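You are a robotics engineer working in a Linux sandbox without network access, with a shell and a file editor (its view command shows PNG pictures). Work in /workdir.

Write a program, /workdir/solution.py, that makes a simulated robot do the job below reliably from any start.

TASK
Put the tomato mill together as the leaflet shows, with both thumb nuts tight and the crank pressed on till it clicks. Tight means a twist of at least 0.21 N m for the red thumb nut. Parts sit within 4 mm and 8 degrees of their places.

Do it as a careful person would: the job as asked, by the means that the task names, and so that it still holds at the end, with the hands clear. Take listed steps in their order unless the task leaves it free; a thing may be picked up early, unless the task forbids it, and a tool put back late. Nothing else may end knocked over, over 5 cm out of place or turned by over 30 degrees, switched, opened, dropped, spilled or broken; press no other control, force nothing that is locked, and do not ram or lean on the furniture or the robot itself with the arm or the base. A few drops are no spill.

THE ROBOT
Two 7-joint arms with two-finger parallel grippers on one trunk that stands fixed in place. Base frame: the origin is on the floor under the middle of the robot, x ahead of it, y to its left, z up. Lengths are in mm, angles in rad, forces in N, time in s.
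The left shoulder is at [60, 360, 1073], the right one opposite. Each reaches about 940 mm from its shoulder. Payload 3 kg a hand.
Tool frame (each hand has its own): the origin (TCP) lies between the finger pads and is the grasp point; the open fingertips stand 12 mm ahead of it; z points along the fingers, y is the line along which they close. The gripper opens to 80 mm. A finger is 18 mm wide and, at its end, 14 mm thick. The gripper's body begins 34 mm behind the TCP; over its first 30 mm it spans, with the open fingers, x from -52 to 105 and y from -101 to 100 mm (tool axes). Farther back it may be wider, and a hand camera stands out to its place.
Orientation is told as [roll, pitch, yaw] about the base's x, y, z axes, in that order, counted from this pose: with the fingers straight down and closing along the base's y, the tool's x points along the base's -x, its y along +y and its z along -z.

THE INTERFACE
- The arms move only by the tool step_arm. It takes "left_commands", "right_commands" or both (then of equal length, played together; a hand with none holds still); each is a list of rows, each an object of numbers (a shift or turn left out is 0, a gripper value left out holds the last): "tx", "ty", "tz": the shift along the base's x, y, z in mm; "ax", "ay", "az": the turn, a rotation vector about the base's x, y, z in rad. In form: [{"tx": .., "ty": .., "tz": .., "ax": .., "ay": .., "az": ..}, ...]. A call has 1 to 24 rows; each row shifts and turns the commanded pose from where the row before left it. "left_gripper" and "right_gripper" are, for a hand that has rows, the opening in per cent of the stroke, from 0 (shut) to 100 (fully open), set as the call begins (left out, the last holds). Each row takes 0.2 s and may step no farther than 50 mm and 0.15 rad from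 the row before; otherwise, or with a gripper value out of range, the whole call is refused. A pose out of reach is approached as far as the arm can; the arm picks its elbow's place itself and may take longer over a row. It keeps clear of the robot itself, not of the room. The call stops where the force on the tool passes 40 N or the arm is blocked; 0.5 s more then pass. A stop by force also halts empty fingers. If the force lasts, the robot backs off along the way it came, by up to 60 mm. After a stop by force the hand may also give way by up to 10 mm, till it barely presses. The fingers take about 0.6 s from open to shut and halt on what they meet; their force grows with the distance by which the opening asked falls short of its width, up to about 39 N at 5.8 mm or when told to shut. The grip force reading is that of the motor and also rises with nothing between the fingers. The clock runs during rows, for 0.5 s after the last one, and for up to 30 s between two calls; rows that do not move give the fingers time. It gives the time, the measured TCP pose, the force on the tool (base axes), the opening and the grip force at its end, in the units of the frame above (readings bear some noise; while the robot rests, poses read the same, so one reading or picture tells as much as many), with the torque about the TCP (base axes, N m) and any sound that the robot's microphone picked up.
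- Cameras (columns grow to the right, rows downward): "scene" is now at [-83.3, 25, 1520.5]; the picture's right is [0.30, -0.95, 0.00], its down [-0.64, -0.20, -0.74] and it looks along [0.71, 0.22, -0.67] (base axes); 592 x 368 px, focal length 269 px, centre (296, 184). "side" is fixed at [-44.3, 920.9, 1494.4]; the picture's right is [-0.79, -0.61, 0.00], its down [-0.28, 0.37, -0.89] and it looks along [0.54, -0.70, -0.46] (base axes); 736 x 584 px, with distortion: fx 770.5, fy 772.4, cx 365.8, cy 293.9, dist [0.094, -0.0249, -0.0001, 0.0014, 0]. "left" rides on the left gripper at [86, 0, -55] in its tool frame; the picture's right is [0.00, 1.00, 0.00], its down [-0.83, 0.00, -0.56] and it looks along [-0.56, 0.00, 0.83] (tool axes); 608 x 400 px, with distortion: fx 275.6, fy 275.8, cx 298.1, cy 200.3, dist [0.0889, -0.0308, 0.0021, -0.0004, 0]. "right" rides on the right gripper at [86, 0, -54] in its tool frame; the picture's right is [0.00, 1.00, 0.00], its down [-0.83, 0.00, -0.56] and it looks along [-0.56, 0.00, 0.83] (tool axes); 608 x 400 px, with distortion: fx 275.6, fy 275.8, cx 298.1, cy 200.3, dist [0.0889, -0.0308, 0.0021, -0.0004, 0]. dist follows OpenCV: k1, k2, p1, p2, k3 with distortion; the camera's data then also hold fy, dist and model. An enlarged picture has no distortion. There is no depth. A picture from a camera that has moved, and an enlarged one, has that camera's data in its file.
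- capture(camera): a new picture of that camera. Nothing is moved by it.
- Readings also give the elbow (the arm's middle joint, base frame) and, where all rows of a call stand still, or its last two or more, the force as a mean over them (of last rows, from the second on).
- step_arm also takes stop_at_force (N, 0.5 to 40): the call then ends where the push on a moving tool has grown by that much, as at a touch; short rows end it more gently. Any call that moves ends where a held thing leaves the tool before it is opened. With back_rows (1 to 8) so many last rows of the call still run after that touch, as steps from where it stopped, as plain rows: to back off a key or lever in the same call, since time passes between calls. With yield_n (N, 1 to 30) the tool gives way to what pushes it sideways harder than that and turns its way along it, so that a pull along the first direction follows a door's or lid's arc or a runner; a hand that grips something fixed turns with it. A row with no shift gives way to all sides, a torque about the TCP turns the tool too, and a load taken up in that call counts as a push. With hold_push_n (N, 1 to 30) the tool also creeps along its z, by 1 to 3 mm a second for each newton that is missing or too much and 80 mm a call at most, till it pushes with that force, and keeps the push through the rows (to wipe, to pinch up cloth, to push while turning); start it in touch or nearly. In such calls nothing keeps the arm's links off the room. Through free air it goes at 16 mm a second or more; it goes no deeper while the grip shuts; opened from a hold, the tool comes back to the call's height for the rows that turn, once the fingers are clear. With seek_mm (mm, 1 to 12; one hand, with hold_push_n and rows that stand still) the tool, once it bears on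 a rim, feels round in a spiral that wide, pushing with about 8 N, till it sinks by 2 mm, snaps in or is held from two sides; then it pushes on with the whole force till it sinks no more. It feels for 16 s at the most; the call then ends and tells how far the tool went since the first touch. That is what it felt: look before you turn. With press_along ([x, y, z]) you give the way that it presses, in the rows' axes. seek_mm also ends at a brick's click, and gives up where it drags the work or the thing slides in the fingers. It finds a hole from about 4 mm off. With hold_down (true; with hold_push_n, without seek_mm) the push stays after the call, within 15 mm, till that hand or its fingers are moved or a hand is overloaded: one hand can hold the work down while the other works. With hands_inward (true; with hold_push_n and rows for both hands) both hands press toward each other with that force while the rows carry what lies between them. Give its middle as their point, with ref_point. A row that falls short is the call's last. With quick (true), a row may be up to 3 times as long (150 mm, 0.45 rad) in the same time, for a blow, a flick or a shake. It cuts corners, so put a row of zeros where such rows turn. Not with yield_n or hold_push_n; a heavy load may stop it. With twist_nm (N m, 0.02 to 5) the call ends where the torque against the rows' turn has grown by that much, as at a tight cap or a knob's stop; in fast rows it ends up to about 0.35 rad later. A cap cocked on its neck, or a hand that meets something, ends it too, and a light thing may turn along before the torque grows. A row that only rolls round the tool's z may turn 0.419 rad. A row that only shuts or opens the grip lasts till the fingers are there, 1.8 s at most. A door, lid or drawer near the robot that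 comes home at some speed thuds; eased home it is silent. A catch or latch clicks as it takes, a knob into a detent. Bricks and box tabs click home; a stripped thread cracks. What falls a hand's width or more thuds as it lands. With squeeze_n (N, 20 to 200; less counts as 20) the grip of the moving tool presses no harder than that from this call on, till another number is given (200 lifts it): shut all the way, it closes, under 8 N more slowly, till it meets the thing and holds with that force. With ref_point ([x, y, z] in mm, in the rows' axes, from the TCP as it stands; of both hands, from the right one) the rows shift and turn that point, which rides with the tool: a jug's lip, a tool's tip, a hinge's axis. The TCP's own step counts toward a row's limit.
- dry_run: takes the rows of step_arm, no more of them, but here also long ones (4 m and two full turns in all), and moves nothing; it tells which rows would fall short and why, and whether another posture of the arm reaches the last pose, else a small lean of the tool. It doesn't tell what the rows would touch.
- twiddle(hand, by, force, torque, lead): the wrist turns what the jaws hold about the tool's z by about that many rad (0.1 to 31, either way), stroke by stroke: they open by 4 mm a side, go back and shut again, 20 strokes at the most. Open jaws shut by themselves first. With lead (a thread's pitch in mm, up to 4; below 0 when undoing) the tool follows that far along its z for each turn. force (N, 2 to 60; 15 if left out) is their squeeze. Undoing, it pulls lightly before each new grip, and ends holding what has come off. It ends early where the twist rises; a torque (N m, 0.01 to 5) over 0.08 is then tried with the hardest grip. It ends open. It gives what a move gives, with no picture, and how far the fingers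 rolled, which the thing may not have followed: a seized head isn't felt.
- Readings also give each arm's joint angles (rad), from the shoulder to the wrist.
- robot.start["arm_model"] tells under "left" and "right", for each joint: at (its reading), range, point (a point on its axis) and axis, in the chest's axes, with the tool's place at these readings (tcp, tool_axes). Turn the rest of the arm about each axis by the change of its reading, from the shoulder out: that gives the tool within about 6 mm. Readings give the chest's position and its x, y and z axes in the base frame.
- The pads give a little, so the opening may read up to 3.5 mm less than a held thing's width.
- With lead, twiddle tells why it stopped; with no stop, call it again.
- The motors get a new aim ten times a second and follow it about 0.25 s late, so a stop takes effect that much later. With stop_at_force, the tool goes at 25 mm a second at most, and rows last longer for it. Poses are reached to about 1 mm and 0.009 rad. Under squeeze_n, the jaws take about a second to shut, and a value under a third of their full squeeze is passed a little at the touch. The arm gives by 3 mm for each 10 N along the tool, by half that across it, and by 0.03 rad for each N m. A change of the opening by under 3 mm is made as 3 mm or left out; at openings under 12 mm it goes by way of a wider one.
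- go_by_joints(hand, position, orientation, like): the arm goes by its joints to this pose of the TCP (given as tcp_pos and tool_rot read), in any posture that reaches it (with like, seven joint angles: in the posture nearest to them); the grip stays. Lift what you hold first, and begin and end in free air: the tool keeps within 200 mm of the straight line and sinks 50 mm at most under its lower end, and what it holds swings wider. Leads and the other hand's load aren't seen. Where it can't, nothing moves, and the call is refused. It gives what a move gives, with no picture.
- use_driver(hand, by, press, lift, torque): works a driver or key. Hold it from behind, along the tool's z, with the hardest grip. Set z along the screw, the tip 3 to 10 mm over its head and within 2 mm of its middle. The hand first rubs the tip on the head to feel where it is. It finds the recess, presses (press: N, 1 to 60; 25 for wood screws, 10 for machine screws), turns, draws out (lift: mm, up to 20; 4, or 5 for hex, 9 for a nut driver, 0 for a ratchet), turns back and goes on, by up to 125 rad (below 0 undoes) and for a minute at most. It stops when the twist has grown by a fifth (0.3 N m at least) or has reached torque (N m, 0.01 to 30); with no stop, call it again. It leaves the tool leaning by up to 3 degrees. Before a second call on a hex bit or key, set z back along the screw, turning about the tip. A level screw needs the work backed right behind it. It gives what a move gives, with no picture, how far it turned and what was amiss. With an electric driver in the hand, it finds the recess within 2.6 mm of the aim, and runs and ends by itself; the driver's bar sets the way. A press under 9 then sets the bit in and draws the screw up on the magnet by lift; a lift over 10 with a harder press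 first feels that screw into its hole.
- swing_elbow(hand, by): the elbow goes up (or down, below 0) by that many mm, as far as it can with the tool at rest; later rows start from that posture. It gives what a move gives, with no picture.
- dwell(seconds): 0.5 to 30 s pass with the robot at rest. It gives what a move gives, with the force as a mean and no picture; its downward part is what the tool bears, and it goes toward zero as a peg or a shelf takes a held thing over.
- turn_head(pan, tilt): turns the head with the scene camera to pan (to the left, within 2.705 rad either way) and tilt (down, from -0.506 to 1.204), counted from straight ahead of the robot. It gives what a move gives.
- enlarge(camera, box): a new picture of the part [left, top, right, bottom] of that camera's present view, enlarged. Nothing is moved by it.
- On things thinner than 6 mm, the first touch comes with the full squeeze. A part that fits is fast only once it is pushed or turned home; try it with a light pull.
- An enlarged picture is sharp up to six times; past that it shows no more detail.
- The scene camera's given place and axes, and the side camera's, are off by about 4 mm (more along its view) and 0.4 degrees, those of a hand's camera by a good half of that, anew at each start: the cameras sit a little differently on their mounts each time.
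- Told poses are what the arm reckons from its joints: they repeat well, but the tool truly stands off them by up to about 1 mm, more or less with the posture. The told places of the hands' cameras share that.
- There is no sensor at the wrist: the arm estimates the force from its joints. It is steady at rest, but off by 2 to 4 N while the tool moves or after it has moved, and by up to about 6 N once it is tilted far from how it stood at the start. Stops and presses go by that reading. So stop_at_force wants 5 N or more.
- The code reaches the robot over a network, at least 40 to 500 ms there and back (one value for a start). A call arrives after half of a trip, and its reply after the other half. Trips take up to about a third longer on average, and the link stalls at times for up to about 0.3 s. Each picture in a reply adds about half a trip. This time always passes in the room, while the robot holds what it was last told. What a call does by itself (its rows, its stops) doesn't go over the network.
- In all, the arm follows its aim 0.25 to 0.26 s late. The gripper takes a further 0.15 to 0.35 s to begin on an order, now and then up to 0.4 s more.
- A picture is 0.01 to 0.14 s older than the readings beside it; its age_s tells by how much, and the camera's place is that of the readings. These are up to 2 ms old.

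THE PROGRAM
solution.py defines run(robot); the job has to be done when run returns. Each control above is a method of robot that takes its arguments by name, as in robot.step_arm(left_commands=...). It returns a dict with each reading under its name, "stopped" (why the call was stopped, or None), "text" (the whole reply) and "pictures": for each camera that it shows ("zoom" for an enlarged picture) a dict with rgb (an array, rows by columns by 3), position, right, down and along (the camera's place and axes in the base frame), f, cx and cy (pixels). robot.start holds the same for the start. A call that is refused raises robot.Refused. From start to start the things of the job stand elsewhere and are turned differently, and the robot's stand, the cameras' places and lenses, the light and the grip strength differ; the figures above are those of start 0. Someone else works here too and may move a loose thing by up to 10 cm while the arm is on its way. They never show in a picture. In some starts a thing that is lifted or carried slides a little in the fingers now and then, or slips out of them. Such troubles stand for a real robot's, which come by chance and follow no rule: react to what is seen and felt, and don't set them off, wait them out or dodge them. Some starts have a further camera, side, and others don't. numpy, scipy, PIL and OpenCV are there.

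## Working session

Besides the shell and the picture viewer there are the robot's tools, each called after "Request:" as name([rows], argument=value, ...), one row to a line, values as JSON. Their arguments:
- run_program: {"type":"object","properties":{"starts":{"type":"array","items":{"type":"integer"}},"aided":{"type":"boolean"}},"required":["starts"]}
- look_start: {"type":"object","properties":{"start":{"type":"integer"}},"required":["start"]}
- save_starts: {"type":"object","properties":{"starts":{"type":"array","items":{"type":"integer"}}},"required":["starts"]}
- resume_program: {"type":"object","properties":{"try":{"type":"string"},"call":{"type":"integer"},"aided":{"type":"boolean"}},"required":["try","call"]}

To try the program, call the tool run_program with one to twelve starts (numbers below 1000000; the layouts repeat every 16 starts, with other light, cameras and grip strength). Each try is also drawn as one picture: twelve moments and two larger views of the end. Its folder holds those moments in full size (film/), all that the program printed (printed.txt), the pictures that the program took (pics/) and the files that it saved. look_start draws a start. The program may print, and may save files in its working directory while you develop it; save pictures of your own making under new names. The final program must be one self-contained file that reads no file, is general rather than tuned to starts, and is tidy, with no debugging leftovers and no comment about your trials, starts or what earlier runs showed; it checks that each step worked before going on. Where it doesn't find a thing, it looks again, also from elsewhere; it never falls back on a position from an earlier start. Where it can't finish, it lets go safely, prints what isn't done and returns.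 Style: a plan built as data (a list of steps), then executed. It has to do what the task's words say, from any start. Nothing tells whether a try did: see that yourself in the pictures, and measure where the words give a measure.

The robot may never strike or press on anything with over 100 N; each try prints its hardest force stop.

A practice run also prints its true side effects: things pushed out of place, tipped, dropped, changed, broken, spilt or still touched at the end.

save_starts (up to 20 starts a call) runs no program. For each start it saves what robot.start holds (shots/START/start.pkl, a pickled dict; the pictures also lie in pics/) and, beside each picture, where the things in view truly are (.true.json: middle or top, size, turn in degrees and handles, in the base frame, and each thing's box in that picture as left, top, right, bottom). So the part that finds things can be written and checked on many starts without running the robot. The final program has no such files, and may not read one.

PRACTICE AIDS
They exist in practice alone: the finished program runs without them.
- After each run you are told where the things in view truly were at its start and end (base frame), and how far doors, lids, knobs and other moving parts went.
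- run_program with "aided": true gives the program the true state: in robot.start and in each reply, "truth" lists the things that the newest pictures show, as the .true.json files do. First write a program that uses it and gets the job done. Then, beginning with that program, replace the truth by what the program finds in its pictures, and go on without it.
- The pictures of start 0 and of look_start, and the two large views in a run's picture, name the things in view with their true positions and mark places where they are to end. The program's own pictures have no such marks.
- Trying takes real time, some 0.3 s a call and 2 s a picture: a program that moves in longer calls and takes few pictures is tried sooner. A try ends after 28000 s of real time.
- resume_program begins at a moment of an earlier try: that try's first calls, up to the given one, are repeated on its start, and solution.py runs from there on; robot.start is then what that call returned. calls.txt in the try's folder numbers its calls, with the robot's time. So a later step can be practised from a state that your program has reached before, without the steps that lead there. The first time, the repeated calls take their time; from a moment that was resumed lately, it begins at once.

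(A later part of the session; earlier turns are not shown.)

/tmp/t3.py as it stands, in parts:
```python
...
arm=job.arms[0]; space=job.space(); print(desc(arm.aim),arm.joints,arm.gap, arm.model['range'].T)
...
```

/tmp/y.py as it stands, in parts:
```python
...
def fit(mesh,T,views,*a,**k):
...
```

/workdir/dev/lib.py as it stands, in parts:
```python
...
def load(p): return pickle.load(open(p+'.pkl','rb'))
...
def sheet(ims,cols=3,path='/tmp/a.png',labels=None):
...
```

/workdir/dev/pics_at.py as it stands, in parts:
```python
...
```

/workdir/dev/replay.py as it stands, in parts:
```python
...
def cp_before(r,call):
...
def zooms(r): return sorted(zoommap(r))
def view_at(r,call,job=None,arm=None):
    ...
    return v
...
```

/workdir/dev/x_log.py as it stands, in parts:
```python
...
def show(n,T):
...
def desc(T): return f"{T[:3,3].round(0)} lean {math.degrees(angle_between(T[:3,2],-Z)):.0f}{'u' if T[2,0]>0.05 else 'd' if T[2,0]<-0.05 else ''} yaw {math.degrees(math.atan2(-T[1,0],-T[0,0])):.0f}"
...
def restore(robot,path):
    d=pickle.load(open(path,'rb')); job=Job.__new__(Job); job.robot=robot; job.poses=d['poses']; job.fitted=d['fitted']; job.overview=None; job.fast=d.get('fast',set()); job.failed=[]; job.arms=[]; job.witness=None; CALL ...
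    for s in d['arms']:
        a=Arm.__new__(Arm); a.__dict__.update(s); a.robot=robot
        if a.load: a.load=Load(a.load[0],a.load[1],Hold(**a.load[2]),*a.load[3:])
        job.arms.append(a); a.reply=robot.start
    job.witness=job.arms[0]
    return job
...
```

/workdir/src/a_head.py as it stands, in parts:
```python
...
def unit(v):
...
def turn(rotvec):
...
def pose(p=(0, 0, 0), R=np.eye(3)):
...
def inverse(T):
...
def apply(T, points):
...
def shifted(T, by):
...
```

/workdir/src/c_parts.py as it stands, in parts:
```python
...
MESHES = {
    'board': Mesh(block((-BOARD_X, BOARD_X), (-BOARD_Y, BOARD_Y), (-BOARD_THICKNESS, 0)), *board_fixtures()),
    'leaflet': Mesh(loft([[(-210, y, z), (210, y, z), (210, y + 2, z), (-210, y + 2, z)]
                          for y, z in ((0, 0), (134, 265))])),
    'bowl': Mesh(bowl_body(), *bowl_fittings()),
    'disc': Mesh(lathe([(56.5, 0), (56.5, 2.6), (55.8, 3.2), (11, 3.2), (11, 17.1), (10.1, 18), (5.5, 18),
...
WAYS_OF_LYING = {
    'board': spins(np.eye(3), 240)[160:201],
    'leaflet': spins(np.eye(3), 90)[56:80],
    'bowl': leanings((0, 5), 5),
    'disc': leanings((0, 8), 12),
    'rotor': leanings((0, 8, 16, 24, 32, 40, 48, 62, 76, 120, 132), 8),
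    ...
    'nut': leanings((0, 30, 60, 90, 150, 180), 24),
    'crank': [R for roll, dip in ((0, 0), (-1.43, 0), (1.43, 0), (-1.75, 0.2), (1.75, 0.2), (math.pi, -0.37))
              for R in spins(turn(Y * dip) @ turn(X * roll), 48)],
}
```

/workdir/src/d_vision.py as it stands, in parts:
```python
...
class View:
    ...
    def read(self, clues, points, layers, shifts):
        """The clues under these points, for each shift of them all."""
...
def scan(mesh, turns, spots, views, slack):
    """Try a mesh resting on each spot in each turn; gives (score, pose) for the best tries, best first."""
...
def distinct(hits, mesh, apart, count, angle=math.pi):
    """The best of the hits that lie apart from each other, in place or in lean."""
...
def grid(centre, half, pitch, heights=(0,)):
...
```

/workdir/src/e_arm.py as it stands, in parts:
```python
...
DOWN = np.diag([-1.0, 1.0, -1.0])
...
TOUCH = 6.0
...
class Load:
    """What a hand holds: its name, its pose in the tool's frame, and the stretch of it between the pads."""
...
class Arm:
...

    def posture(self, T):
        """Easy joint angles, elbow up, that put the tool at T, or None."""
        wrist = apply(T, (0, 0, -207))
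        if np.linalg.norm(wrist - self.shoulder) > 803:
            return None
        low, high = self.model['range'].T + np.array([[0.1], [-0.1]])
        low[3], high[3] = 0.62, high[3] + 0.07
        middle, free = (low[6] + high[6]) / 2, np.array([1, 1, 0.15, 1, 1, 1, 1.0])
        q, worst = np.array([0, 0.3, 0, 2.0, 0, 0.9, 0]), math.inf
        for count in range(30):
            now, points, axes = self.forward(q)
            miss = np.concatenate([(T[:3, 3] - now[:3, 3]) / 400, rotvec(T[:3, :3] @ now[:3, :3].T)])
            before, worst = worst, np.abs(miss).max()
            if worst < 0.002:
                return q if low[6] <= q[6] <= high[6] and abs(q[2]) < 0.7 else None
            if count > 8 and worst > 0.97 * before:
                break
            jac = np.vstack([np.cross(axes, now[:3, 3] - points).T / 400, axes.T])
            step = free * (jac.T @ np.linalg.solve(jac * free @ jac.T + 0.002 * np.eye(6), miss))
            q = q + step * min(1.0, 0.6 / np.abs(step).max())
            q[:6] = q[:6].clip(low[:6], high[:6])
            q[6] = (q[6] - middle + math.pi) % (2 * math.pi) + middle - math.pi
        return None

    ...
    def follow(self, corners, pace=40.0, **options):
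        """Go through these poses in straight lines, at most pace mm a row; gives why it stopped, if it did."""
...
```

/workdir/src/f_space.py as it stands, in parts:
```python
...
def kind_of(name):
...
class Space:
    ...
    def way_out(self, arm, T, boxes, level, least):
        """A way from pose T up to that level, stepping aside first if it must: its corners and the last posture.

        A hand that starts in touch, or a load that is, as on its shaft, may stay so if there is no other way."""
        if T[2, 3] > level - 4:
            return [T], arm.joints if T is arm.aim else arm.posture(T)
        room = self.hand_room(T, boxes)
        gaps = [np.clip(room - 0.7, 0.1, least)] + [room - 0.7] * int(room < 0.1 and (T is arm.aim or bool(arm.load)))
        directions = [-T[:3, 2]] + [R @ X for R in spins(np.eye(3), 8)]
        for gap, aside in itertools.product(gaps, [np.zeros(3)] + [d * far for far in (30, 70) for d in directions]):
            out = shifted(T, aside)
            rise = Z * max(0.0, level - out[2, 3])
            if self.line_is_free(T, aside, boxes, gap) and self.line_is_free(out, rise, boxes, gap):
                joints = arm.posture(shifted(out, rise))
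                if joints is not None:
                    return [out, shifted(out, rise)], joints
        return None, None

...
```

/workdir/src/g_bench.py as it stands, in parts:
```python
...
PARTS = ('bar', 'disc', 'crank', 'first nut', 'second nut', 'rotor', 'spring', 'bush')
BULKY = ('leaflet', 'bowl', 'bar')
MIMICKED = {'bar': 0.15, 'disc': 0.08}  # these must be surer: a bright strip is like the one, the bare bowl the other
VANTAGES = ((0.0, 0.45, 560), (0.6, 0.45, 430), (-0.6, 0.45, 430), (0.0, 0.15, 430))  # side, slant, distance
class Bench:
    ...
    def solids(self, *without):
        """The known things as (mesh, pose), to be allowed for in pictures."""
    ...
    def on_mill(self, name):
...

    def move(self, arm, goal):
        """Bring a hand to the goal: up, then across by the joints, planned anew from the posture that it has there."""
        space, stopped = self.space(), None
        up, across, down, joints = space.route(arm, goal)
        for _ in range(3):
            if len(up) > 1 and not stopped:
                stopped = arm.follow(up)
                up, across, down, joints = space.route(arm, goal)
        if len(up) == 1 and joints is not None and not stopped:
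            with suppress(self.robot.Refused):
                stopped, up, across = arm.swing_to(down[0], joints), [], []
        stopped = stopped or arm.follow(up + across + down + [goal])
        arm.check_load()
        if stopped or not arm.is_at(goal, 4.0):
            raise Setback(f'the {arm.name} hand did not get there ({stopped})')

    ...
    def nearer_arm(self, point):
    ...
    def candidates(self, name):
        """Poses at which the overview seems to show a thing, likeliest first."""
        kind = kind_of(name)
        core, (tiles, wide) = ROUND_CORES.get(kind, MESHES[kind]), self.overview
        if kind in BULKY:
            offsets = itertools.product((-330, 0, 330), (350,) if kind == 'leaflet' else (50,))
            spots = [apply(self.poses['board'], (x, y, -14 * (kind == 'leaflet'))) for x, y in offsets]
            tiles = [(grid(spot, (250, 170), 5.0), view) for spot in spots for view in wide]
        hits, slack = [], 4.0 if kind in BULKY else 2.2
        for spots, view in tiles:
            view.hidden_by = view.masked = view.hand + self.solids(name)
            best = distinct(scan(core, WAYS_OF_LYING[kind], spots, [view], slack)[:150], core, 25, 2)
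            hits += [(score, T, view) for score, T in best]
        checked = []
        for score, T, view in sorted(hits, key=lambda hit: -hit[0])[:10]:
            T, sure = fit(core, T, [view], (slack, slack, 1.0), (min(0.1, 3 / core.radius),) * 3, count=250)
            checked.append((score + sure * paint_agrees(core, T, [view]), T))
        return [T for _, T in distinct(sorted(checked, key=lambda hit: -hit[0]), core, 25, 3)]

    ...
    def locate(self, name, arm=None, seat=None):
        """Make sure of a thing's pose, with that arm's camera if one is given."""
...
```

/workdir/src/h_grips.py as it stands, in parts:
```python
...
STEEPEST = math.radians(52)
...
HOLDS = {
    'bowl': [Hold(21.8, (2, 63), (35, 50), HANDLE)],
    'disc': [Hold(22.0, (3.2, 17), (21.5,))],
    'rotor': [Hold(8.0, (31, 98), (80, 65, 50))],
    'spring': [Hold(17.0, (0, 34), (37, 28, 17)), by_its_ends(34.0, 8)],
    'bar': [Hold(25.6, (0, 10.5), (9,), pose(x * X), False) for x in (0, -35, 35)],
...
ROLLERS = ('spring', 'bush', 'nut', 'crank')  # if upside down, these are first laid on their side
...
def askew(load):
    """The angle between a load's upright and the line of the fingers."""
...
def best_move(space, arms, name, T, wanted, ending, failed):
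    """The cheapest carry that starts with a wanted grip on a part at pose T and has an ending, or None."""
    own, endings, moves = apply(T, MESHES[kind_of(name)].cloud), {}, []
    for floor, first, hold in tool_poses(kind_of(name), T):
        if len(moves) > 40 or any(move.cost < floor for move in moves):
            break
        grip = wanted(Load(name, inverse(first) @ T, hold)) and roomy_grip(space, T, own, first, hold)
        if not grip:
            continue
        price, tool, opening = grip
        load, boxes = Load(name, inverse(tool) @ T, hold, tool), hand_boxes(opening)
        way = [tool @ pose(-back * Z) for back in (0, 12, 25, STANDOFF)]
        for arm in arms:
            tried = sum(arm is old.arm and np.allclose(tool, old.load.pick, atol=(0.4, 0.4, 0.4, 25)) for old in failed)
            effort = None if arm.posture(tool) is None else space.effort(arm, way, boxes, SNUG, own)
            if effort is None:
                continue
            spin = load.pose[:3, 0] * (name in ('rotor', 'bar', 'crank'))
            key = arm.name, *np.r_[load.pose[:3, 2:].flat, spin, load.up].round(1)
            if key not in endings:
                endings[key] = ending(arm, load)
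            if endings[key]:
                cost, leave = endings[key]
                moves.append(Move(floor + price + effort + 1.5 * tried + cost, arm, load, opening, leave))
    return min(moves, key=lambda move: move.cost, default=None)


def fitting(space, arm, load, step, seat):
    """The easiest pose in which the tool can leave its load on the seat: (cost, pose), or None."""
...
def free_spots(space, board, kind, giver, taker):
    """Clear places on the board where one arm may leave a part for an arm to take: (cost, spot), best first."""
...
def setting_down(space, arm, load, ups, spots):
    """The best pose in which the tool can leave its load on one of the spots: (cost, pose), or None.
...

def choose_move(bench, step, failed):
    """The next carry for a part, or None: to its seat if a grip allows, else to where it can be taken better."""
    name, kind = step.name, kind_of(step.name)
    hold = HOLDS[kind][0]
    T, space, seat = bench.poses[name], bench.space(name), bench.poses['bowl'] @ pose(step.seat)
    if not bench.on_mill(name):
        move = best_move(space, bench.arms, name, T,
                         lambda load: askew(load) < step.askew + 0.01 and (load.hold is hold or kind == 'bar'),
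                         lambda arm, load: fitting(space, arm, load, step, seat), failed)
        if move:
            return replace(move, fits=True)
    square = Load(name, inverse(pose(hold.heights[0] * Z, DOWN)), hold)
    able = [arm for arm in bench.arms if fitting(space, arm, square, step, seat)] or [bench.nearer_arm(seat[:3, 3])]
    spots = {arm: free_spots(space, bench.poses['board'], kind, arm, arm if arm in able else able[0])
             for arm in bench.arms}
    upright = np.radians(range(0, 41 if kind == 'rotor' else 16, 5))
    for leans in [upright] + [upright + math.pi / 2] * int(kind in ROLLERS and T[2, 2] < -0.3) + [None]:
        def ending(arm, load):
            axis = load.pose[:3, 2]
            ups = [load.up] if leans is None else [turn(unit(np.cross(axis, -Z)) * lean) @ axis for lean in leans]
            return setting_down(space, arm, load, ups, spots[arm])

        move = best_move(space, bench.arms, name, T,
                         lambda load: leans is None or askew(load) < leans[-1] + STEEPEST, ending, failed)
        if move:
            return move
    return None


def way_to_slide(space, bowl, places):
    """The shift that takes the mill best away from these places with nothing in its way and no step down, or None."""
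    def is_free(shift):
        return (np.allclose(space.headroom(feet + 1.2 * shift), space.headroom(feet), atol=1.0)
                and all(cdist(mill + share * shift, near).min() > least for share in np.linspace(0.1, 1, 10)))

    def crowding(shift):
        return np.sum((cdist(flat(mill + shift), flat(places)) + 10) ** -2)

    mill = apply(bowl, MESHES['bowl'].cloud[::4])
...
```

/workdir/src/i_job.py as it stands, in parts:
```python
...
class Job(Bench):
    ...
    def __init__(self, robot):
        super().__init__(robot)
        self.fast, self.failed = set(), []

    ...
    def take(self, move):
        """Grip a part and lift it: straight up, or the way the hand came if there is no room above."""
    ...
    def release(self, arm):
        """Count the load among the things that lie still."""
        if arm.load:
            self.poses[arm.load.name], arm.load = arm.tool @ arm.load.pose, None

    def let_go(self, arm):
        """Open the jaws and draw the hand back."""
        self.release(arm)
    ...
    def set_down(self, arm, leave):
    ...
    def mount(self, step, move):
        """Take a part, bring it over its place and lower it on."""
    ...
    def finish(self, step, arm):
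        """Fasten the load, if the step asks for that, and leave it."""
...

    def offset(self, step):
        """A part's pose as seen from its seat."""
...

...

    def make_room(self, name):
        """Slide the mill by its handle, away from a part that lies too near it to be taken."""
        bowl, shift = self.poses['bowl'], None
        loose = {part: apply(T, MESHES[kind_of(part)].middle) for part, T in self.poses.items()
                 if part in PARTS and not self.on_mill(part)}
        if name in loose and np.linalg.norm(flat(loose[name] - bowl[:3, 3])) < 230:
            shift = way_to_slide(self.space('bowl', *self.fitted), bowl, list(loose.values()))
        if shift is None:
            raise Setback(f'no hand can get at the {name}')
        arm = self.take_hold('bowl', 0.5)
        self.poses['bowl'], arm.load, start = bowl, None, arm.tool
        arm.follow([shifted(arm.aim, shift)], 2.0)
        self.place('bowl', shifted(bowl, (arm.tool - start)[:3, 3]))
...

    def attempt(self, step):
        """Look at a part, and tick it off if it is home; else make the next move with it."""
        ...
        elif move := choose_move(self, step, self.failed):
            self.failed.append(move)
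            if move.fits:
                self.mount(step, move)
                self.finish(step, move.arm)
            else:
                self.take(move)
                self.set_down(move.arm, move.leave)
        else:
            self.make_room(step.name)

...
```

```bash
cd /workdir; python3 - <<'E'
p='src/e_arm.py'; s=open(p).read()
s=s.replace('''    def posture(self, T):
        """Easy joint angles, elbow up, that put the tool at T, or None."""
''','''    def posture(self, T, onward=False):
        """Joint angles that put the tool at T, or None: easy ones, elbow up, or any onward from the present ones."""
''')
s=s.replace('''        q, worst = np.array([0, 0.3, 0, 2.0, 0, 0.9, 0]), math.inf
''','''        q, worst = self.joints if onward else np.array([0, 0.3, 0, 2.0, 0, 0.9, 0]), math.inf
''')
s=s.replace("return q if low[6] <= q[6] <= high[6] and abs(q[2]) < 0.7 else None","return q if onward or low[6] <= q[6] <= high[6] and abs(q[2]) < 0.7 else None")
open(p,'w').write(s)
p='src/f_space.py'; s=open(p).read()
s=s.replace("                joints = arm.posture(shifted(out, rise))\n","                joints = arm.posture(shifted(out, rise), T is arm.aim)\n")
open(p,'w').write(s)
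E
timeout 300 python3 /tmp/t3.py | head -9; ls runs/061_start426/cp_* | tail -3;  ls runs/061_start430/cp_* | tail -2; tail -8 runs/061_start426/log.txt | cut -c1-150;  tail -5 runs/061_start430/log.txt | cut -c1-150; echo; grep -n -E "INDUCED|SETBACK|MOVE|stopped': '(st|the f)" runs/061_start416/log.txt | grep -v "\['stop_at" | tail -12 | cut -c1-200
```

```text
[295. -81. 797.] lean 35u yaw 180 [ 0.91  0.42  0.24  2.35 -1.47  0.64 -0.69] 39.7 [[-2.86 -1.73 -2.86  0.1  -2.86 -0.58 -3.65]
 [ 2.86  1.73  2.86  3.04  2.86  3.12  2.08]]
posture None
30.0
15 977.0 ['[295. -81. 797.] lean 35u yaw 180', '[295. -81. 977.] lean 35u yaw 180'] [ 0.92 -0.06  0.27  2.46 -0.91  0.71 -1.25] [ 0.01 -0.96 -0.01  2.55 -0.    1.56 -0.39]
    [30, 30, 30, 30, 30, 30, 30, 30, 30, 30, 30, 30, 30, 30, 30, 30, 30, 30] [239, 247, 257, 267, 276, 287, 300, 314, 329, 346, 363, 381, 400, 419, 438, 454, 471, 488]
15 1027.0 ['[295. -81. 797.] lean 35u yaw 180', '[ 295.  -81. 1027.] lean 35u yaw 180'] [ 0.93 -0.16  0.28  2.44 -0.78  0.78 -1.39] [ 0.01 -0.96 -0.01  2.55 -0.    1.56 -0.39]
    [30, 30, 30, 30, 30, 30, 30, 30, 30, 30, 30, 30, 30, 30, 30, 30, 30, 30] [280, 286, 294, 301, 309, 318, 328, 340, 353, 367, 382, 397, 413, 430, 446, 461, 476, 491]
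15 1087.0 ['[295. -81. 797.] lean 35u yaw 180', '[ 295.  -81. 1087.] lean 35u yaw 180'] [ 0.93 -0.25  0.28  2.38 -0.66  0.88 -1.53] [ 0.01 -0.96 -0.01  2.55 -0.    1.56 -0.39]
runs/061_start426/cp_718_bar.pkl
runs/061_start426/cp_776_bar.pkl
runs/061_start426/cp_999_bar.pkl
runs/061_start430/cp_959_bush.pkl
runs/061_start430/cp_966_first_nut.pkl
[1359]   id 0.53 bar [348.6  54.8 739.3] tilt 3.4 yaw 90.9
[1359] NO MOVE bar 0.2s
[1359] SETBACK Setback('no hand can get at the bar')
[1367]   id 0.82 bowl [563.5 -28.3 754.4] tilt 0.1 yaw -88.4
[1367] STEP bar
[1375]   id 0.53 bar [348.5  54.4 740.2] tilt 3.8 yaw 90.9
[1375] NO MOVE bar 0.2s
[1375] SETBACK Setback('no hand can get at the bar')
[1209]   id 0.76 bowl [666.5 -74.3 753.9] tilt 0.3 yaw -88.8
[1209] STEP first nut
[1216]   id 0.79 nut [ 661.9 -313.2  769.1] tilt 90.0 yaw -162.1
[1216] NO MOVE first nut 4.5s
[1216] SETBACK Setback('no hand can get at the first nut')

339:[1821] INDUCED DROP swing crank [244.1  20.9 213.2] tilt 0.4 yaw -110.5
341:[1824] SETBACK Setback('the crank has slipped out')
345:[1881] MOVE crank right c2.8 ask 20 [609. -13. 788.] lean 20d yaw 30 -> relay t0 [ 593. -189.  788.] lean 20d yaw 60 14.9s
347:[1887] SETBACK Setback('the crank is not where it was')
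352:[1952] MOVE crank right c2.7 ask 25 [705. -26. 771.] lean 25d yaw 92 -> relay t0 [ 608. -217.  772.] lean 25d yaw 60 16.3s
354:[1969]    * step_arm [] right [602.8, -227.1, 831.3] F [-0.1, -2.3, 2.3] M [-0.03, 0.24, 0.18] gap 21.2 {'stopped': 'the force on the tool passed its limit at 40 N (the readings are from after the
355:[1969] SETBACK Setback('the right hand did not get there (stopped in row 6 (right hand): the force on the tool passed its limit at 40 N (the readings are from after the stop); the commanded pose i
356:[1970]    * step_arm [] right [609.6, -221.2, 827.2] F [0.4, -1.8, 0.8] M [0.22, 0.31, 0.12] gap 21.6 {'stopped': 'the force on the tool passed its limit at 40 N (the readings are from after the s
357:[1971]    * step_arm [] right [614.0, -222.6, 824.6] F [-0.3, -2.7, 1.7] M [0.17, 0.16, 0.06] gap 21.2 {'stopped': 'the force on the tool passed its limit at 40 N (the readings are from after the 
358:[1972]    * step_arm [] right [614.2, -221.0, 821.7] F [0.6, -2.4, -0.2] M [0.08, 0.24, 0.1] gap 21.2 {'stopped': 'the force on the tool passed its limit at 41 N (the readings are from after the s
379:[2278] SETBACK Setback('the crank is nowhere to be seen')
397:[2571] SETBACK Setback('the crank is nowhere to be seen')
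```

View /workdir/runs/061_start426/film.png

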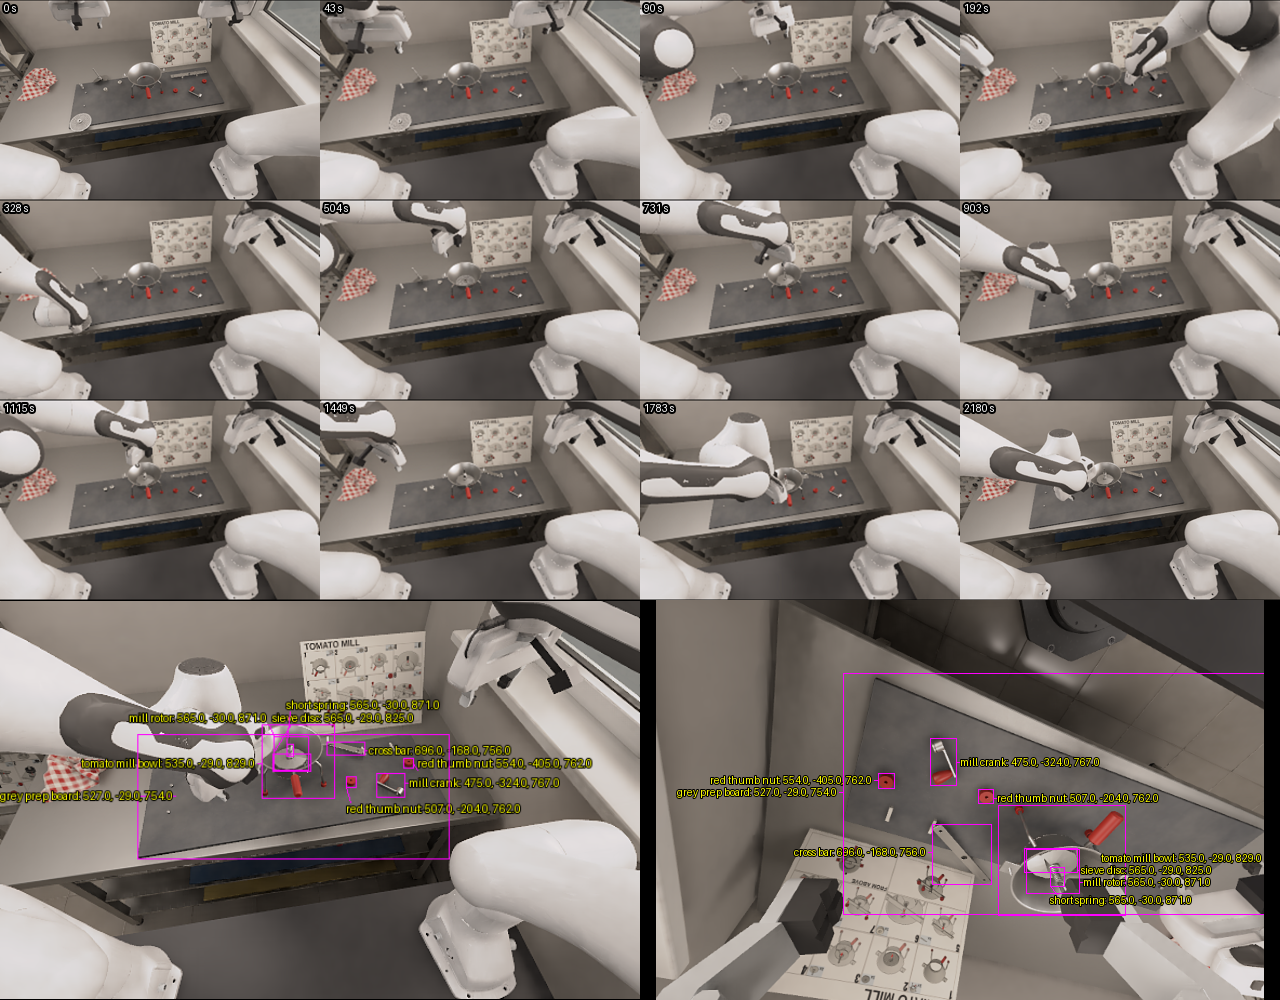

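```bash
cd /workdir; cat dev/replay.py; grep -n -A22 "the bar has slipped" runs/061_start426/log.txt | cut -c1-100; grep -n "enlarge" runs/061_start426/calls.txt | awk -F'[: ]+' '$2>1040 && $2<1130' | cut -c1-120 | head -30
```

```text
exec(open('/workdir/dev/lib.py').read())
import re
def rundir(r): return glob.glob(f'/workdir/runs/{r}')[0]
def cp_before(r,call):
    cps=sorted((int(f.split('/')[-1].split('_')[1]),f) for f in glob.glob(rundir(r)+'/cp_*.pkl'))
    return restore(([f for n,f in cps if n<=call] or [cps[0][1]])[-1])
def zoommap(r):
    pics=sorted(int(f.split('/')[-1][:-10]) for f in glob.glob(rundir(r)+'/pics/*_zoom.json'))
    calls=[int(l.split()[0]) for l in open(rundir(r)+'/calls.txt') if l.strip().endswith('enlarge')]
    return dict(zip(calls,pics))
def zooms(r): return sorted(zoommap(r))
def view_at(r,call,job=None,arm=None):
    d=rundir(r); job=job or cp_before(r,call)
    n=zoommap(r)[call]; p=json.load(open(f'{d}/pics/{n:03d}_zoom.json')); p['rgb']=cv2.imread(f'{d}/pics/{n:03d}_zoom.png')[:,:,::-1]
    rd=[eval(l.split(' ',1)[1]) for l in open(d+'/dw.txt') if int(l.split()[0])==call-1][0]
    a=min(job.arms,key=lambda a:np.linalg.norm(np.array(p['position'])-rd[a.name][0]))
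    pos,rot,gap=rd[a.name]; tool=pose(pos,Rotation.from_euler('xyz',rot).as_matrix()@DOWN)
    v=View(p,tool,a.mount,[(Mesh(*finger_solids(gap)),tool)]); v.arm=a; v.call=call
    return v
def id_case(r,call,name):
    job=cp_before(r,call); z=[c for c in zooms(r) if c<=call][-2:]
    vs=[view_at(r,c,job) for c in z]
    for v in vs: v.hidden_by=v.hand+job.solids(name)
    return job,vs
def show(T): return f"{T[:3,3].round(1)} tilt {math.degrees(angle_between(T[:3,2],Z)):.1f} yaw {math.degrees(math.atan2(T[1,0],T[0,0])):.1f}"
127:[769] SETBACK Setback('the bar has slipped out')
128-[776]   id 0.83 bowl [561.8 -28.  754.4] tilt 0.1 yaw -88.3
129-[776] STEP bar
130-[825]   id 0.53 bar [350.1 -16.7 734.9] tilt 3.2 yaw 90.7
131-[832]   id 0.61 bar [349.6   5.3 735. ] tilt 0.0 yaw 90.3
132-[838]   id 0.59 bar [335.4 159.8 775.2] tilt 0.0 yaw 90.2
133-[851]   id 0.34 bar [ 631.3 -172.1  997. ] tilt 22.1 yaw 98.7
134-[857]   id 0.17 bar [561.9  66.7 879.8] tilt 34.7 yaw 76.1
135-[863]   id 0.29 bar [562.2 -28.  884.7] tilt 0.0 yaw 91.8
136-[914]   id 0.51 bar [349.2  -1.8 739.6] tilt 1.8 yaw 90.8
137-[922]   id 0.43 bar [370.6 281.6 742.5] tilt 0.0 yaw 91.6
138-[928]   id 0.08 bar [469.6 268.6 826.7] tilt 25.3 yaw 0.8
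139-[978]   id 0.59 bar [349.2  31.  737.4] tilt 2.6 yaw 90.7
140-[978] NO MOVE bar 0.2s
141-[984]    confirm 0.86 n1 d [0.12 0.13 0.05] r [-0.   -0.01 -0.02]
142-[999]   id 0.81 bowl [515.1 -27.8 754.2] tilt 0.3 yaw -88.2
143-[999] STEP bar
144-[1007]   id 0.52 bar [348.7  31.2 739.2] tilt 2.6 yaw 90.9
145-[1007] NO MOVE bar 0.2s
146-[1014]    confirm 0.84 n1 d [0.14 0.03 0.09] r [-0.02 -0.   -0.06]
147-[1033]   id 0.82 bowl [562.9 -28.  754.5] tilt 0.2 yaw -88.2
148-[1033] STEP bar
149-[1041]   id 0.51 bar [348.8  31.3 739.6] tilt 2.7 yaw 90.8
1041:1041 1631.0 s enlarge
1048:1048 1646.6 s enlarge
1064:1064 1676.1 s enlarge
1067:1067 1681.3 s enlarge
1072:1072 1690.4 s enlarge
1075:1075 1695.4 s enlarge
1079:1079 1704.2 s enlarge
1081:1081 1706.0 s enlarge
1083:1083 1707.7 s enlarge
1085:1085 1709.4 s enlarge
1087:1087 1711.2 s enlarge
1089:1089 1713.0 s enlarge
1091:1091 1714.7 s enlarge
1093:1093 1716.4 s enlarge
1095:1095 1718.1 s enlarge
1097:1097 1719.9 s enlarge
1100:1100 1723.9 s enlarge
1102:1102 1725.6 s enlarge
1104:1104 1727.3 s enlarge
1106:1106 1729.0 s enlarge
1108:1108 1730.7 s enlarge
1110:1110 1732.4 s enlarge
1112:1112 1734.2 s enlarge
1114:1114 1735.9 s enlarge
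1116:1116 1737.6 s enlarge
1118:1118 1739.4 s enlarge
1122:1122 1753.7 s enlarge
1125:1125 1758.8 s enlarge
1129:1129 1767.5 s enlarge
```

```bash
cd /workdir; cat > /tmp/t5.py <<'E'
exec(open('/workdir/dev/replay.py').read())
r,c0=sys.argv[1],int(sys.argv[2]); truth=np.array(eval(sys.argv[3]),float)
job=cp_before(r,c0); z=[c for c in zooms(r) if c>c0]
vs=[]
for c in z:
    v=view_at(r,c,job)
    if v.focal<300: vs.append(v)
    if len(vs)==int(sys.argv[4]): break
print([v.call for v in vs])
core=MESHES['bar']
for k in range(0,len(vs),2):
    wide=vs[k:k+2]; t=time.process_time()
    spots=[apply(job.poses['board'],(x,50,0)) for x in (-330,0,330)]
    for i,s in enumerate(spots):
        for v in wide:
            v.hidden_by=v.masked=v.hand+job.solids('bar')
            H=scan(core,WAYS_OF_LYING['bar'],grid(s,(250,170),5.0),[v],4.0)
            good=[(j,round(sc,2)) for j,(sc,T) in enumerate(H) if np.linalg.norm(apply(T,core.middle)-truth)<15][:1]
            out=[]
            for sc,T in distinct(H,core,100,3):
                T2,su=fit(core,T,[v],(4,4,1),(min(0.1,3/core.radius),)*3,count=250); out.append(f'{sc:.2f}/{su:.2f}@{T2[:3,3].round(0)}')
            print(k,i,v.arm.name,good,*out)
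    print(time.process_time()-t)
sheet([v.rgb[::-1,::-1] for v in vs[:4]],2)
E
timeout 500 python3 -u /tmp/t5.py 061_start426 776 "(696,-168,756)" 4
```

```text
[779, 800, 867, 889]
0 0 left [] 0.42/0.67@[345. 138. 791.] 0.41/0.67@[348. 253. 754.] 0.37/0.50@[451. 408. 791.]
0 0 right [] 0.47/0.57@[569. 312. 826.] 0.36/0.72@[348. 132. 754.] 0.29/0.67@[698. 456. 809.]
0 1 left [] 0.46/0.78@[343. -32. 825.] 0.42/0.78@[345.  62. 791.] 0.35/0.28@[ 648. -188.  824.]
0 1 right [(86, 0.38)] 0.42/0.71@[ 681. -173.  773.] 0.41/0.68@[345. -14. 809.] 0.40/0.70@[348.  72. 754.]
0 2 left [] 0.31/0.51@[ 383. -189.  754.] 0.27/0.16@[ 605. -326.  824.] 0.25/0.37@[ 644. -436.  792.]
0 2 right [] 0.41/0.47@[ 344. -259.  825.] 0.36/0.60@[ 650. -184.  809.] 0.33/0.52@[ 384. -344.  773.]
7.095934167999999
2 0 left [] 0.40/0.57@[347. 231. 754.] 0.33/0.36@[634. 174. 825.] 0.32/0.44@[520. 407. 773.]
2 0 right [] 0.48/0.61@[453. 287. 808.] 0.30/0.55@[349. 138. 754.] 0.27/0.46@[680. 447. 791.]
2 1 left [] 0.30/0.43@[663. 144. 791.] 0.27/0.57@[350. 142. 754.] 0.26/0.47@[825. -69. 825.]
2 1 right [(150, 0.28)] 0.43/0.66@[355. -48. 754.] 0.41/0.59@[ 360. -147.  773.] 0.36/0.67@[ 682. -178.  773.]
2 2 left [] 0.11/0.38@[ 835. -189.  825.] 0.06/0.10@[ 515. -186.  754.] 0.04/0.52@[ 738. -200.  772.]
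2 2 right [] 0.43/0.57@[ 364. -212.  791.] 0.43/0.56@[ 665. -189.  791.] 0.32/0.36@[ 655. -326.  825.]
6.894552468
```

```bash
cd /workdir; sed -n '343,362p' runs/061_start416/log.txt | cut -c1-150; awk '$1>=1960 && $1<=1976' runs/061_start416/all.txt | cut -c1-175; python3 dev/pics_at.py runs/061_start416 3 1949 1952 1957 1985 1988
```

```text
[1831] STEP crank
[1881]   id 0.71 crank [664.2 -43.6 754.1] tilt 0.0 yaw 151.0
[1881] MOVE crank right c2.8 ask 20 [609. -13. 788.] lean 20d yaw 30 -> relay t0 [ 593. -189.  788.] lean 20d yaw 60 14.9s
[1887]    confirm 0.06 n1 d [-2.2   0.35 -0.13] r [-0.11 -0.16  0.02]
[1887] SETBACK Setback('the crank is not where it was')
[1895]   id 0.78 bowl [676.  107.6 753.2] tilt 0.2 yaw -98.8
[1895] STEP crank
[1902]   id 0.04 crank [645.6 -34.6 738.2] tilt 4.7 yaw 126.4
[1952]   id 0.82 crank [705.3 -25.8 753.1] tilt 0.0 yaw 91.7
[1952] MOVE crank right c2.7 ask 25 [705. -26. 771.] lean 25d yaw 92 -> relay t0 [ 608. -217.  772.] lean 25d yaw 60 16.3s
[1958]    confirm 0.72 n1 d [-0.11  2.67  0.49] r [ 0.16 -0.    0.05]
[1969]    * step_arm [] right [602.8, -227.1, 831.3] F [-0.1, -2.3, 2.3] M [-0.03, 0.24, 0.18] gap 21.2 {'stopped': 'the force on the tool passed its 
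[1969] SETBACK Setback('the right hand did not get there (stopped in row 6 (right hand): the force on the tool passed its limit at 40 N (the readings 
[1970]    * step_arm [] right [609.6, -221.2, 827.2] F [0.4, -1.8, 0.8] M [0.22, 0.31, 0.12] gap 21.6 {'stopped': 'the force on the tool passed its li
[1971]    * step_arm [] right [614.0, -222.6, 824.6] F [-0.3, -2.7, 1.7] M [0.17, 0.16, 0.06] gap 21.2 {'stopped': 'the force on the tool passed its l
[1972]    * step_arm [] right [614.2, -221.0, 821.7] F [0.6, -2.4, -0.2] M [0.08, 0.24, 0.1] gap 21.2 {'stopped': 'the force on the tool passed its li
[1973]    * step_arm ['stop_at_force'] right [614.7, -222.2, 821.3] F [0.7, -2.0, 0.6] M [0.0, 0.34, 0.18] gap 21.2 {'stopped': 'the force on the tool
[1973]    release crank [335.5 -10.1  51.1] tilt 1.6 yaw 158.4 F [0.7, -2.0, 0.6] gap 21.2
[1983]   id 0.78 bowl [675.8 111.5 753.5] tilt 0.2 yaw -97.5
[1983] STEP crank
1960 step_arm right 1 [ 0.2 -0.4  0.5] {} [705.4, -33.0, 792.3] [0.0, -0.438, 1.601] F [1.2, -2.5, 1.1] gap 38.0 elbow [339.1, -266.1, 1214.0] None 
1961 step_arm right 1 [ 0.   0.5 -0.6] {} [705.1, -32.2, 791.0] [0.0, -0.438, 1.601] F [1.2, -2.5, 1.2] gap 38.0 elbow [339.9, -264.9, 1213.0] None 
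1962 step_arm right 1 [ 0.3 -0.1  0.4] {} [705.2, -32.3, 791.2] [0.0, -0.438, 1.601] F [1.0, -2.5, 1.2] gap 38.0 elbow [340.0, -266.0, 1213.2] None 
1963 step_arm right 1 [ 0.2 -0.1  0.3] {} [706.2, -31.7, 792.2] [0.0, -0.429, 1.599] F [1.0, -2.2, 0.6] gap 38.0 elbow [339.2, -263.9, 1213.0] None 
1964 step_arm right 8 [ -0.3   9.3 -19.9] {'stop_at_force': 6.0} [706.2, -22.9, 772.2] [0.0, -0.43, 1.6] F [0.8, -2.6, 0.5] gap 38.0 elbow [344.0, -258.9, 1197.0] None 
1965 step_arm right 5 [0 0 0] {'right_gripper': 0.0} [706.3, -22.8, 771.2] [0.0, -0.428, 1.6] F [0.8, -2.4, 0.3] gap 21.6 elbow [345.0, -259.2, 1197.0] None 
1966 step_arm right 4 [ 0.  0. 30.] {} [705.6, -22.7, 801.9] [0.0, -0.428, 1.6] F [0.5, -2.3, -1.5] gap 21.6 elbow [336.1, -261.9, 1216.2] None 
1967 step_arm right 6 [  0.    0.  208.3] {} [705.5, -22.9, 1009.6] [0.002, -0.428, 1.599] F [0.7, -1.6, -1.1] gap 21.2 elbow [280.0, -284.2, 1302.1] None 
1968 go_by_joints right 0 [0 0 0] {} [601.4, -228.3, 1010.4] [0.0, -0.433, 1.049] F [1.8, -1.6, -0.2] gap 21.2 elbow [142.1, -344.2, 1388.9] None 
1969 step_arm right 6 [   6.3   11.  -208.2] {} [602.8, -227.1, 831.3] [0.0, -0.433, 1.049] F [-0.1, -2.3, 2.3] gap 21.2 elbow [258.2, -330.1, 1331.0] stopped in row 6 (right 
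1970 step_arm right 2 [  5.2  10.6 -29.4] {} [609.6, -221.2, 827.2] [-0.007, -0.433, 1.052] F [0.4, -1.8, 0.8] gap 21.6 elbow [264.9, -328.1, 1326.1] stopped in row 2 (right h
1971 step_arm right 2 [ -1.6   4.7 -25.3] {} [614.0, -222.6, 824.6] [-0.016, -0.433, 1.054] F [-0.3, -2.7, 1.7] gap 21.2 elbow [267.9, -328.9, 1322.9] stopped in row 2 (right 
1972 step_arm right 2 [ -6.    6.1 -22.7] {} [614.2, -221.0, 821.7] [-0.023, -0.433, 1.051] F [0.6, -2.4, -0.2] gap 21.2 elbow [270.1, -328.0, 1321.1] stopped in row 2 (right 
1973 step_arm right 21 [  0.    0.  -81.7] {'stop_at_force': 6.0} [614.7, -222.2, 821.3] [-0.026, -0.433, 1.051] F [0.7, -2.0, 0.6] gap 21.2 elbow [271.0, -329.1, 1320.0] stop
1974 step_arm right 5 [0 0 0] {'right_gripper': 40.25000000000001} [614.7, -222.2, 821.3] [-0.026, -0.433, 1.051] F [0.9, -1.7, 0.7] gap 32.4 elbow [271.0, -329.1, 1320.0] Non
1975 step_arm right 4 [-10.4 -15.8  40.8] {} [603.2, -238.4, 861.7] [-0.026, -0.433, 1.051] F [1.3, -1.4, -1.3] gap 32.4 elbow [235.9, -334.0, 1347.3] None 
1976 step_arm right 3 [  0.    0.  114.9] {} [603.4, -238.2, 976.8] [-0.028, -0.431, 1.049] F [1.1, -2.3, 0.1] gap 32.4 elbow [160.0, -341.9, 1384.0] None 
806 806Traceback (most recent call last):
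  File "/workdir/dev/pics_at.py", line 8, in <module>
    ims=[Image.open(m[c]).convert('RGB').resize((456,300)) for c in want]
                    ~^^^
KeyError: 1957
```

View /workdir/runs/061_start416/film.png

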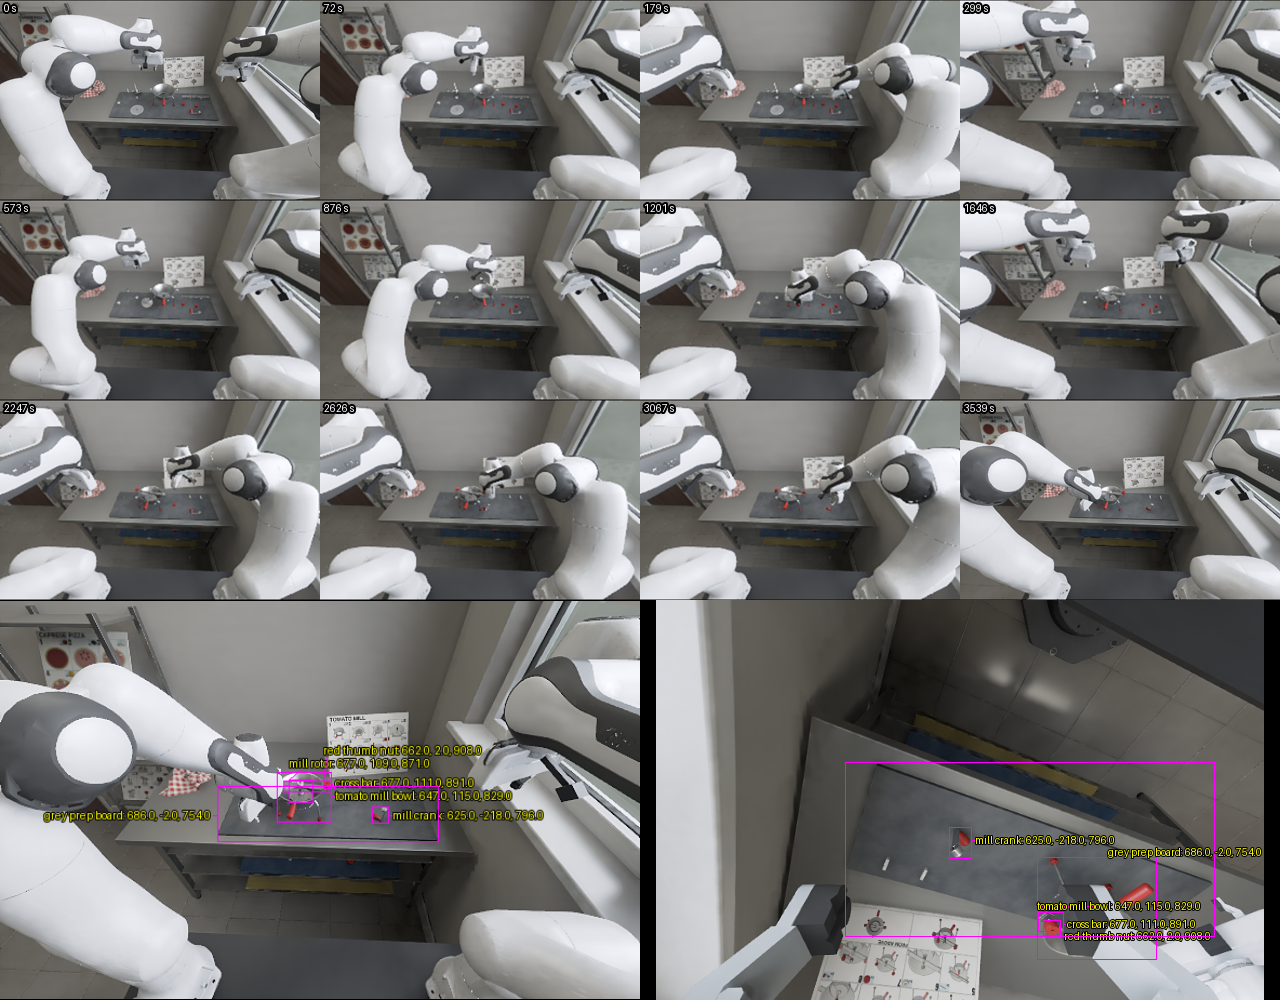

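```bash
cd /workdir; python3 - <<'E'
p='src/g_bench.py'; s=open(p).read()
s=s.replace("BULKY = ('leaflet', 'bowl', 'bar')\n","BULKY = {'leaflet': 350, 'bowl': 50, 'bar': 120}  # sought in wide views, about so far behind the board's middle\n")
s=s.replace('''            offsets = itertools.product((-330, 0, 330), (350,) if kind == 'leaflet' else (50,))
            spots = [apply(self.poses['board'], (x, y, -14 * (kind == 'leaflet'))) for x, y in offsets]
''','''            spots = apply(self.poses['board'], [(x, BULKY[kind], -14 * (kind == 'leaflet')) for x in (-330, 0, 330)])
''')
s=s.replace('''        stopped = stopped or arm.follow(up + across + down + [goal])
''','''        if arm.load:
            stopped = stopped or arm.follow(up + across) or arm.follow(down + [goal], stop_at_force=2.5 * TOUCH)
        else:
            stopped = stopped or arm.follow(up + across + down + [goal])
''')
s=s.replace('''    def move(self, arm, goal):''','''    def neighbour(self, name):
        """The loose part that lies nearest to this one, if it is near enough to be in a hand's way."""
        clouds = {part: apply(T, MESHES[kind_of(part)].cloud[::4]) for part, T in self.poses.items()
                  if part in PARTS and part not in self.fitted}
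        gaps = {part: cdist(clouds[name], cloud).min() for part, cloud in clouds.items() if part != name}
        return min((part for part in gaps if gaps[part] < 40), key=gaps.get, default=None)

    def move(self, arm, goal):''')
open(p,'w').write(s)

p='src/c_parts.py'; s=open(p).read()
s=s.replace('''    'crank': [R for roll, dip in ((0, 0), (-1.43, 0), (1.43, 0), (-1.75, 0.2), (1.75, 0.2), (math.pi, -0.37))
''','''    'crank': [R for roll, dip in ((0, 0), (-1.43, 0), (1.43, 0), (-1.75, 0.2), (1.75, 0.2), (math.pi, -0.37), (0, 1.5))
''')
open(p,'w').write(s)

p='src/h_grips.py'; s=open(p).read()
a=s.index('def choose_move'); b=s.index('def way_to_slide')
s=s[:a]+'''def relay(bench, name, able, failed):
    """The best carry that leaves a part, as upright as may be, where one of the able arms can take it, or None."""
    kind, T, space = kind_of(name), bench.poses[name], bench.space(name)
    spots = {arm: free_spots(space, bench.poses['board'], kind, arm, arm if arm in able else able[0])
             for arm in bench.arms}
    upright = np.radians(range(0, 41 if kind == 'rotor' else 16, 5))
    for leans in [upright] + [upright + math.pi / 2] * int(kind in ROLLERS and T[2, 2] < -0.3) + [None]:
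        def ending(arm, load):
            axis = load.pose[:3, 2]
            ups = [load.up] if leans is None else [turn(unit(np.cross(axis, -Z)) * lean) @ axis for lean in leans]
            return setting_down(space, arm, load, ups, spots[arm])

        move = best_move(space, bench.arms, name, T,
                         lambda load: leans is None or askew(load) < leans[-1] + STEEPEST, ending, failed)
        if move:
            return move
    return None


def choose_move(bench, step, failed):
    """The next carry for a part, or None: to its seat if a grip allows, else to where it can be taken better."""
    name, kind = step.name, kind_of(step.name)
    hold, space, seat = HOLDS[kind][0], bench.space(name), bench.poses['bowl'] @ pose(step.seat)
    if not bench.on_mill(name):
        move = best_move(space, bench.arms, name, bench.poses[name],
                         lambda load: askew(load) < step.askew + 0.01 and (load.hold is hold or kind == 'bar'),
                         lambda arm, load: fitting(space, arm, load, step, seat), failed)
        if move:
            return replace(move, fits=True)
    square = Load(name, inverse(pose(hold.heights[0] * Z, DOWN)), hold)
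    able = [arm for arm in bench.arms if fitting(space, arm, square, step, seat)] or [bench.nearer_arm(seat[:3, 3])]
    return relay(bench, name, able, failed)


'''+s[b:]
open(p,'w').write(s)

p='src/i_job.py'; s=open(p).read()
s=s.replace('''    def make_room(self, name):
        """Slide the mill by its handle, away from a part that lies too near it to be taken."""
''','''    def slide_mill(self, name):
        """Slide the mill by its handle, away from a part that lies too near it to be taken."""
''')
s=s.replace('''    def attempt(self, step):''','''    def make_room(self, name):
        """Clear away a loose part that lies against this one, or else the mill."""
        other = self.neighbour(name)
        if other:
            self.locate(other)
        move = other and relay(self, other, self.arms, self.failed)
        if move:
            self.carry(None, move)
        else:
            self.slide_mill(name)

    def attempt(self, step):''')
s=s.replace('''            self.failed.append(move)
            if move.fits:
                self.mount(step, move)
                self.finish(step, move.arm)
            else:
                self.take(move)
                self.set_down(move.arm, move.leave)
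        else:''','''            self.carry(step, move)
        else:''')
s=s.replace('''    def offset(self, step):''','''    def carry(self, step, move):
        """Make a move, which counts as tried from then on."""
        self.tried.append(move)
        if move.fits:
            self.mount(step, move)
            self.finish(step, move.arm)
        else:
            self.take(move)
            self.set_down(move.arm, move.leave)

    def offset(self, step):''')
s=s.replace("def make_room(self, name):","def make_room(self, step):").replace("other = self.neighbour(name)","other = self.neighbour(step.name)").replace("self.carry(None, move)","self.carry(step, move)").replace("self.slide_mill(name)","self.slide_mill(step.name)").replace("self.make_room(step.name)","self.make_room(step)").replace("lies against this one, or else the mill","lies against the step's own, or else the mill")
s=s.replace("self.failed","self.tried")
open(p,'w').write(s)
p='src/h_grips.py'; s=open(p).read()
s=s.replace("tried = sum(arm is old.arm and np.allclose(tool, old.load.pick, atol=(0.4, 0.4, 0.4, 25)) for old in failed)","again = sum(arm is old.arm and np.allclose(tool, old.load.pick, atol=(0.4, 0.4, 0.4, 25)) for old in failed)").replace("1.5 * tried","1.5 * again").replace("failed","tried")
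open(p,'w').write(s)
E
sed -i 's/job.failed=\[\]/job.tried=[]/' dev/lib.py dev/x_log.py; awk 'length>120' src/*.py; grep -n "failed\|BULKY" src/*.py
cat > /tmp/t6.py <<'E'
exec(open('/workdir/dev/replay.py').read())
from chain import chain
job=cp_before('061_start430',1209); o=job.neighbour('first nut'); print(o,show(job.poses[o]),show(job.poses['first nut']))
m=relay(job,o,job.arms,[]); print(m and (m.arm.name,desc(m.load.pick),desc(m.leave)))
E
timeout 300 python3 /tmp/t6.py
```

```text
src/g_bench.py:4:BULKY = {'leaflet': 350, 'bowl': 50, 'bar': 120}  # sought in wide views, about so far behind the board's middle
src/g_bench.py:151:        if kind in BULKY:
src/g_bench.py:152:            spots = apply(self.poses['board'], [(x, BULKY[kind], -14 * (kind == 'leaflet')) for x in (-330, 0, 330)])
src/g_bench.py:154:        hits, slack = [], 4.0 if kind in BULKY else 2.2Traceback (most recent call last):
  File "/tmp/t6.py", line 2, in <module>
    from chain import chain
ModuleNotFoundError: No module named 'chain'
```

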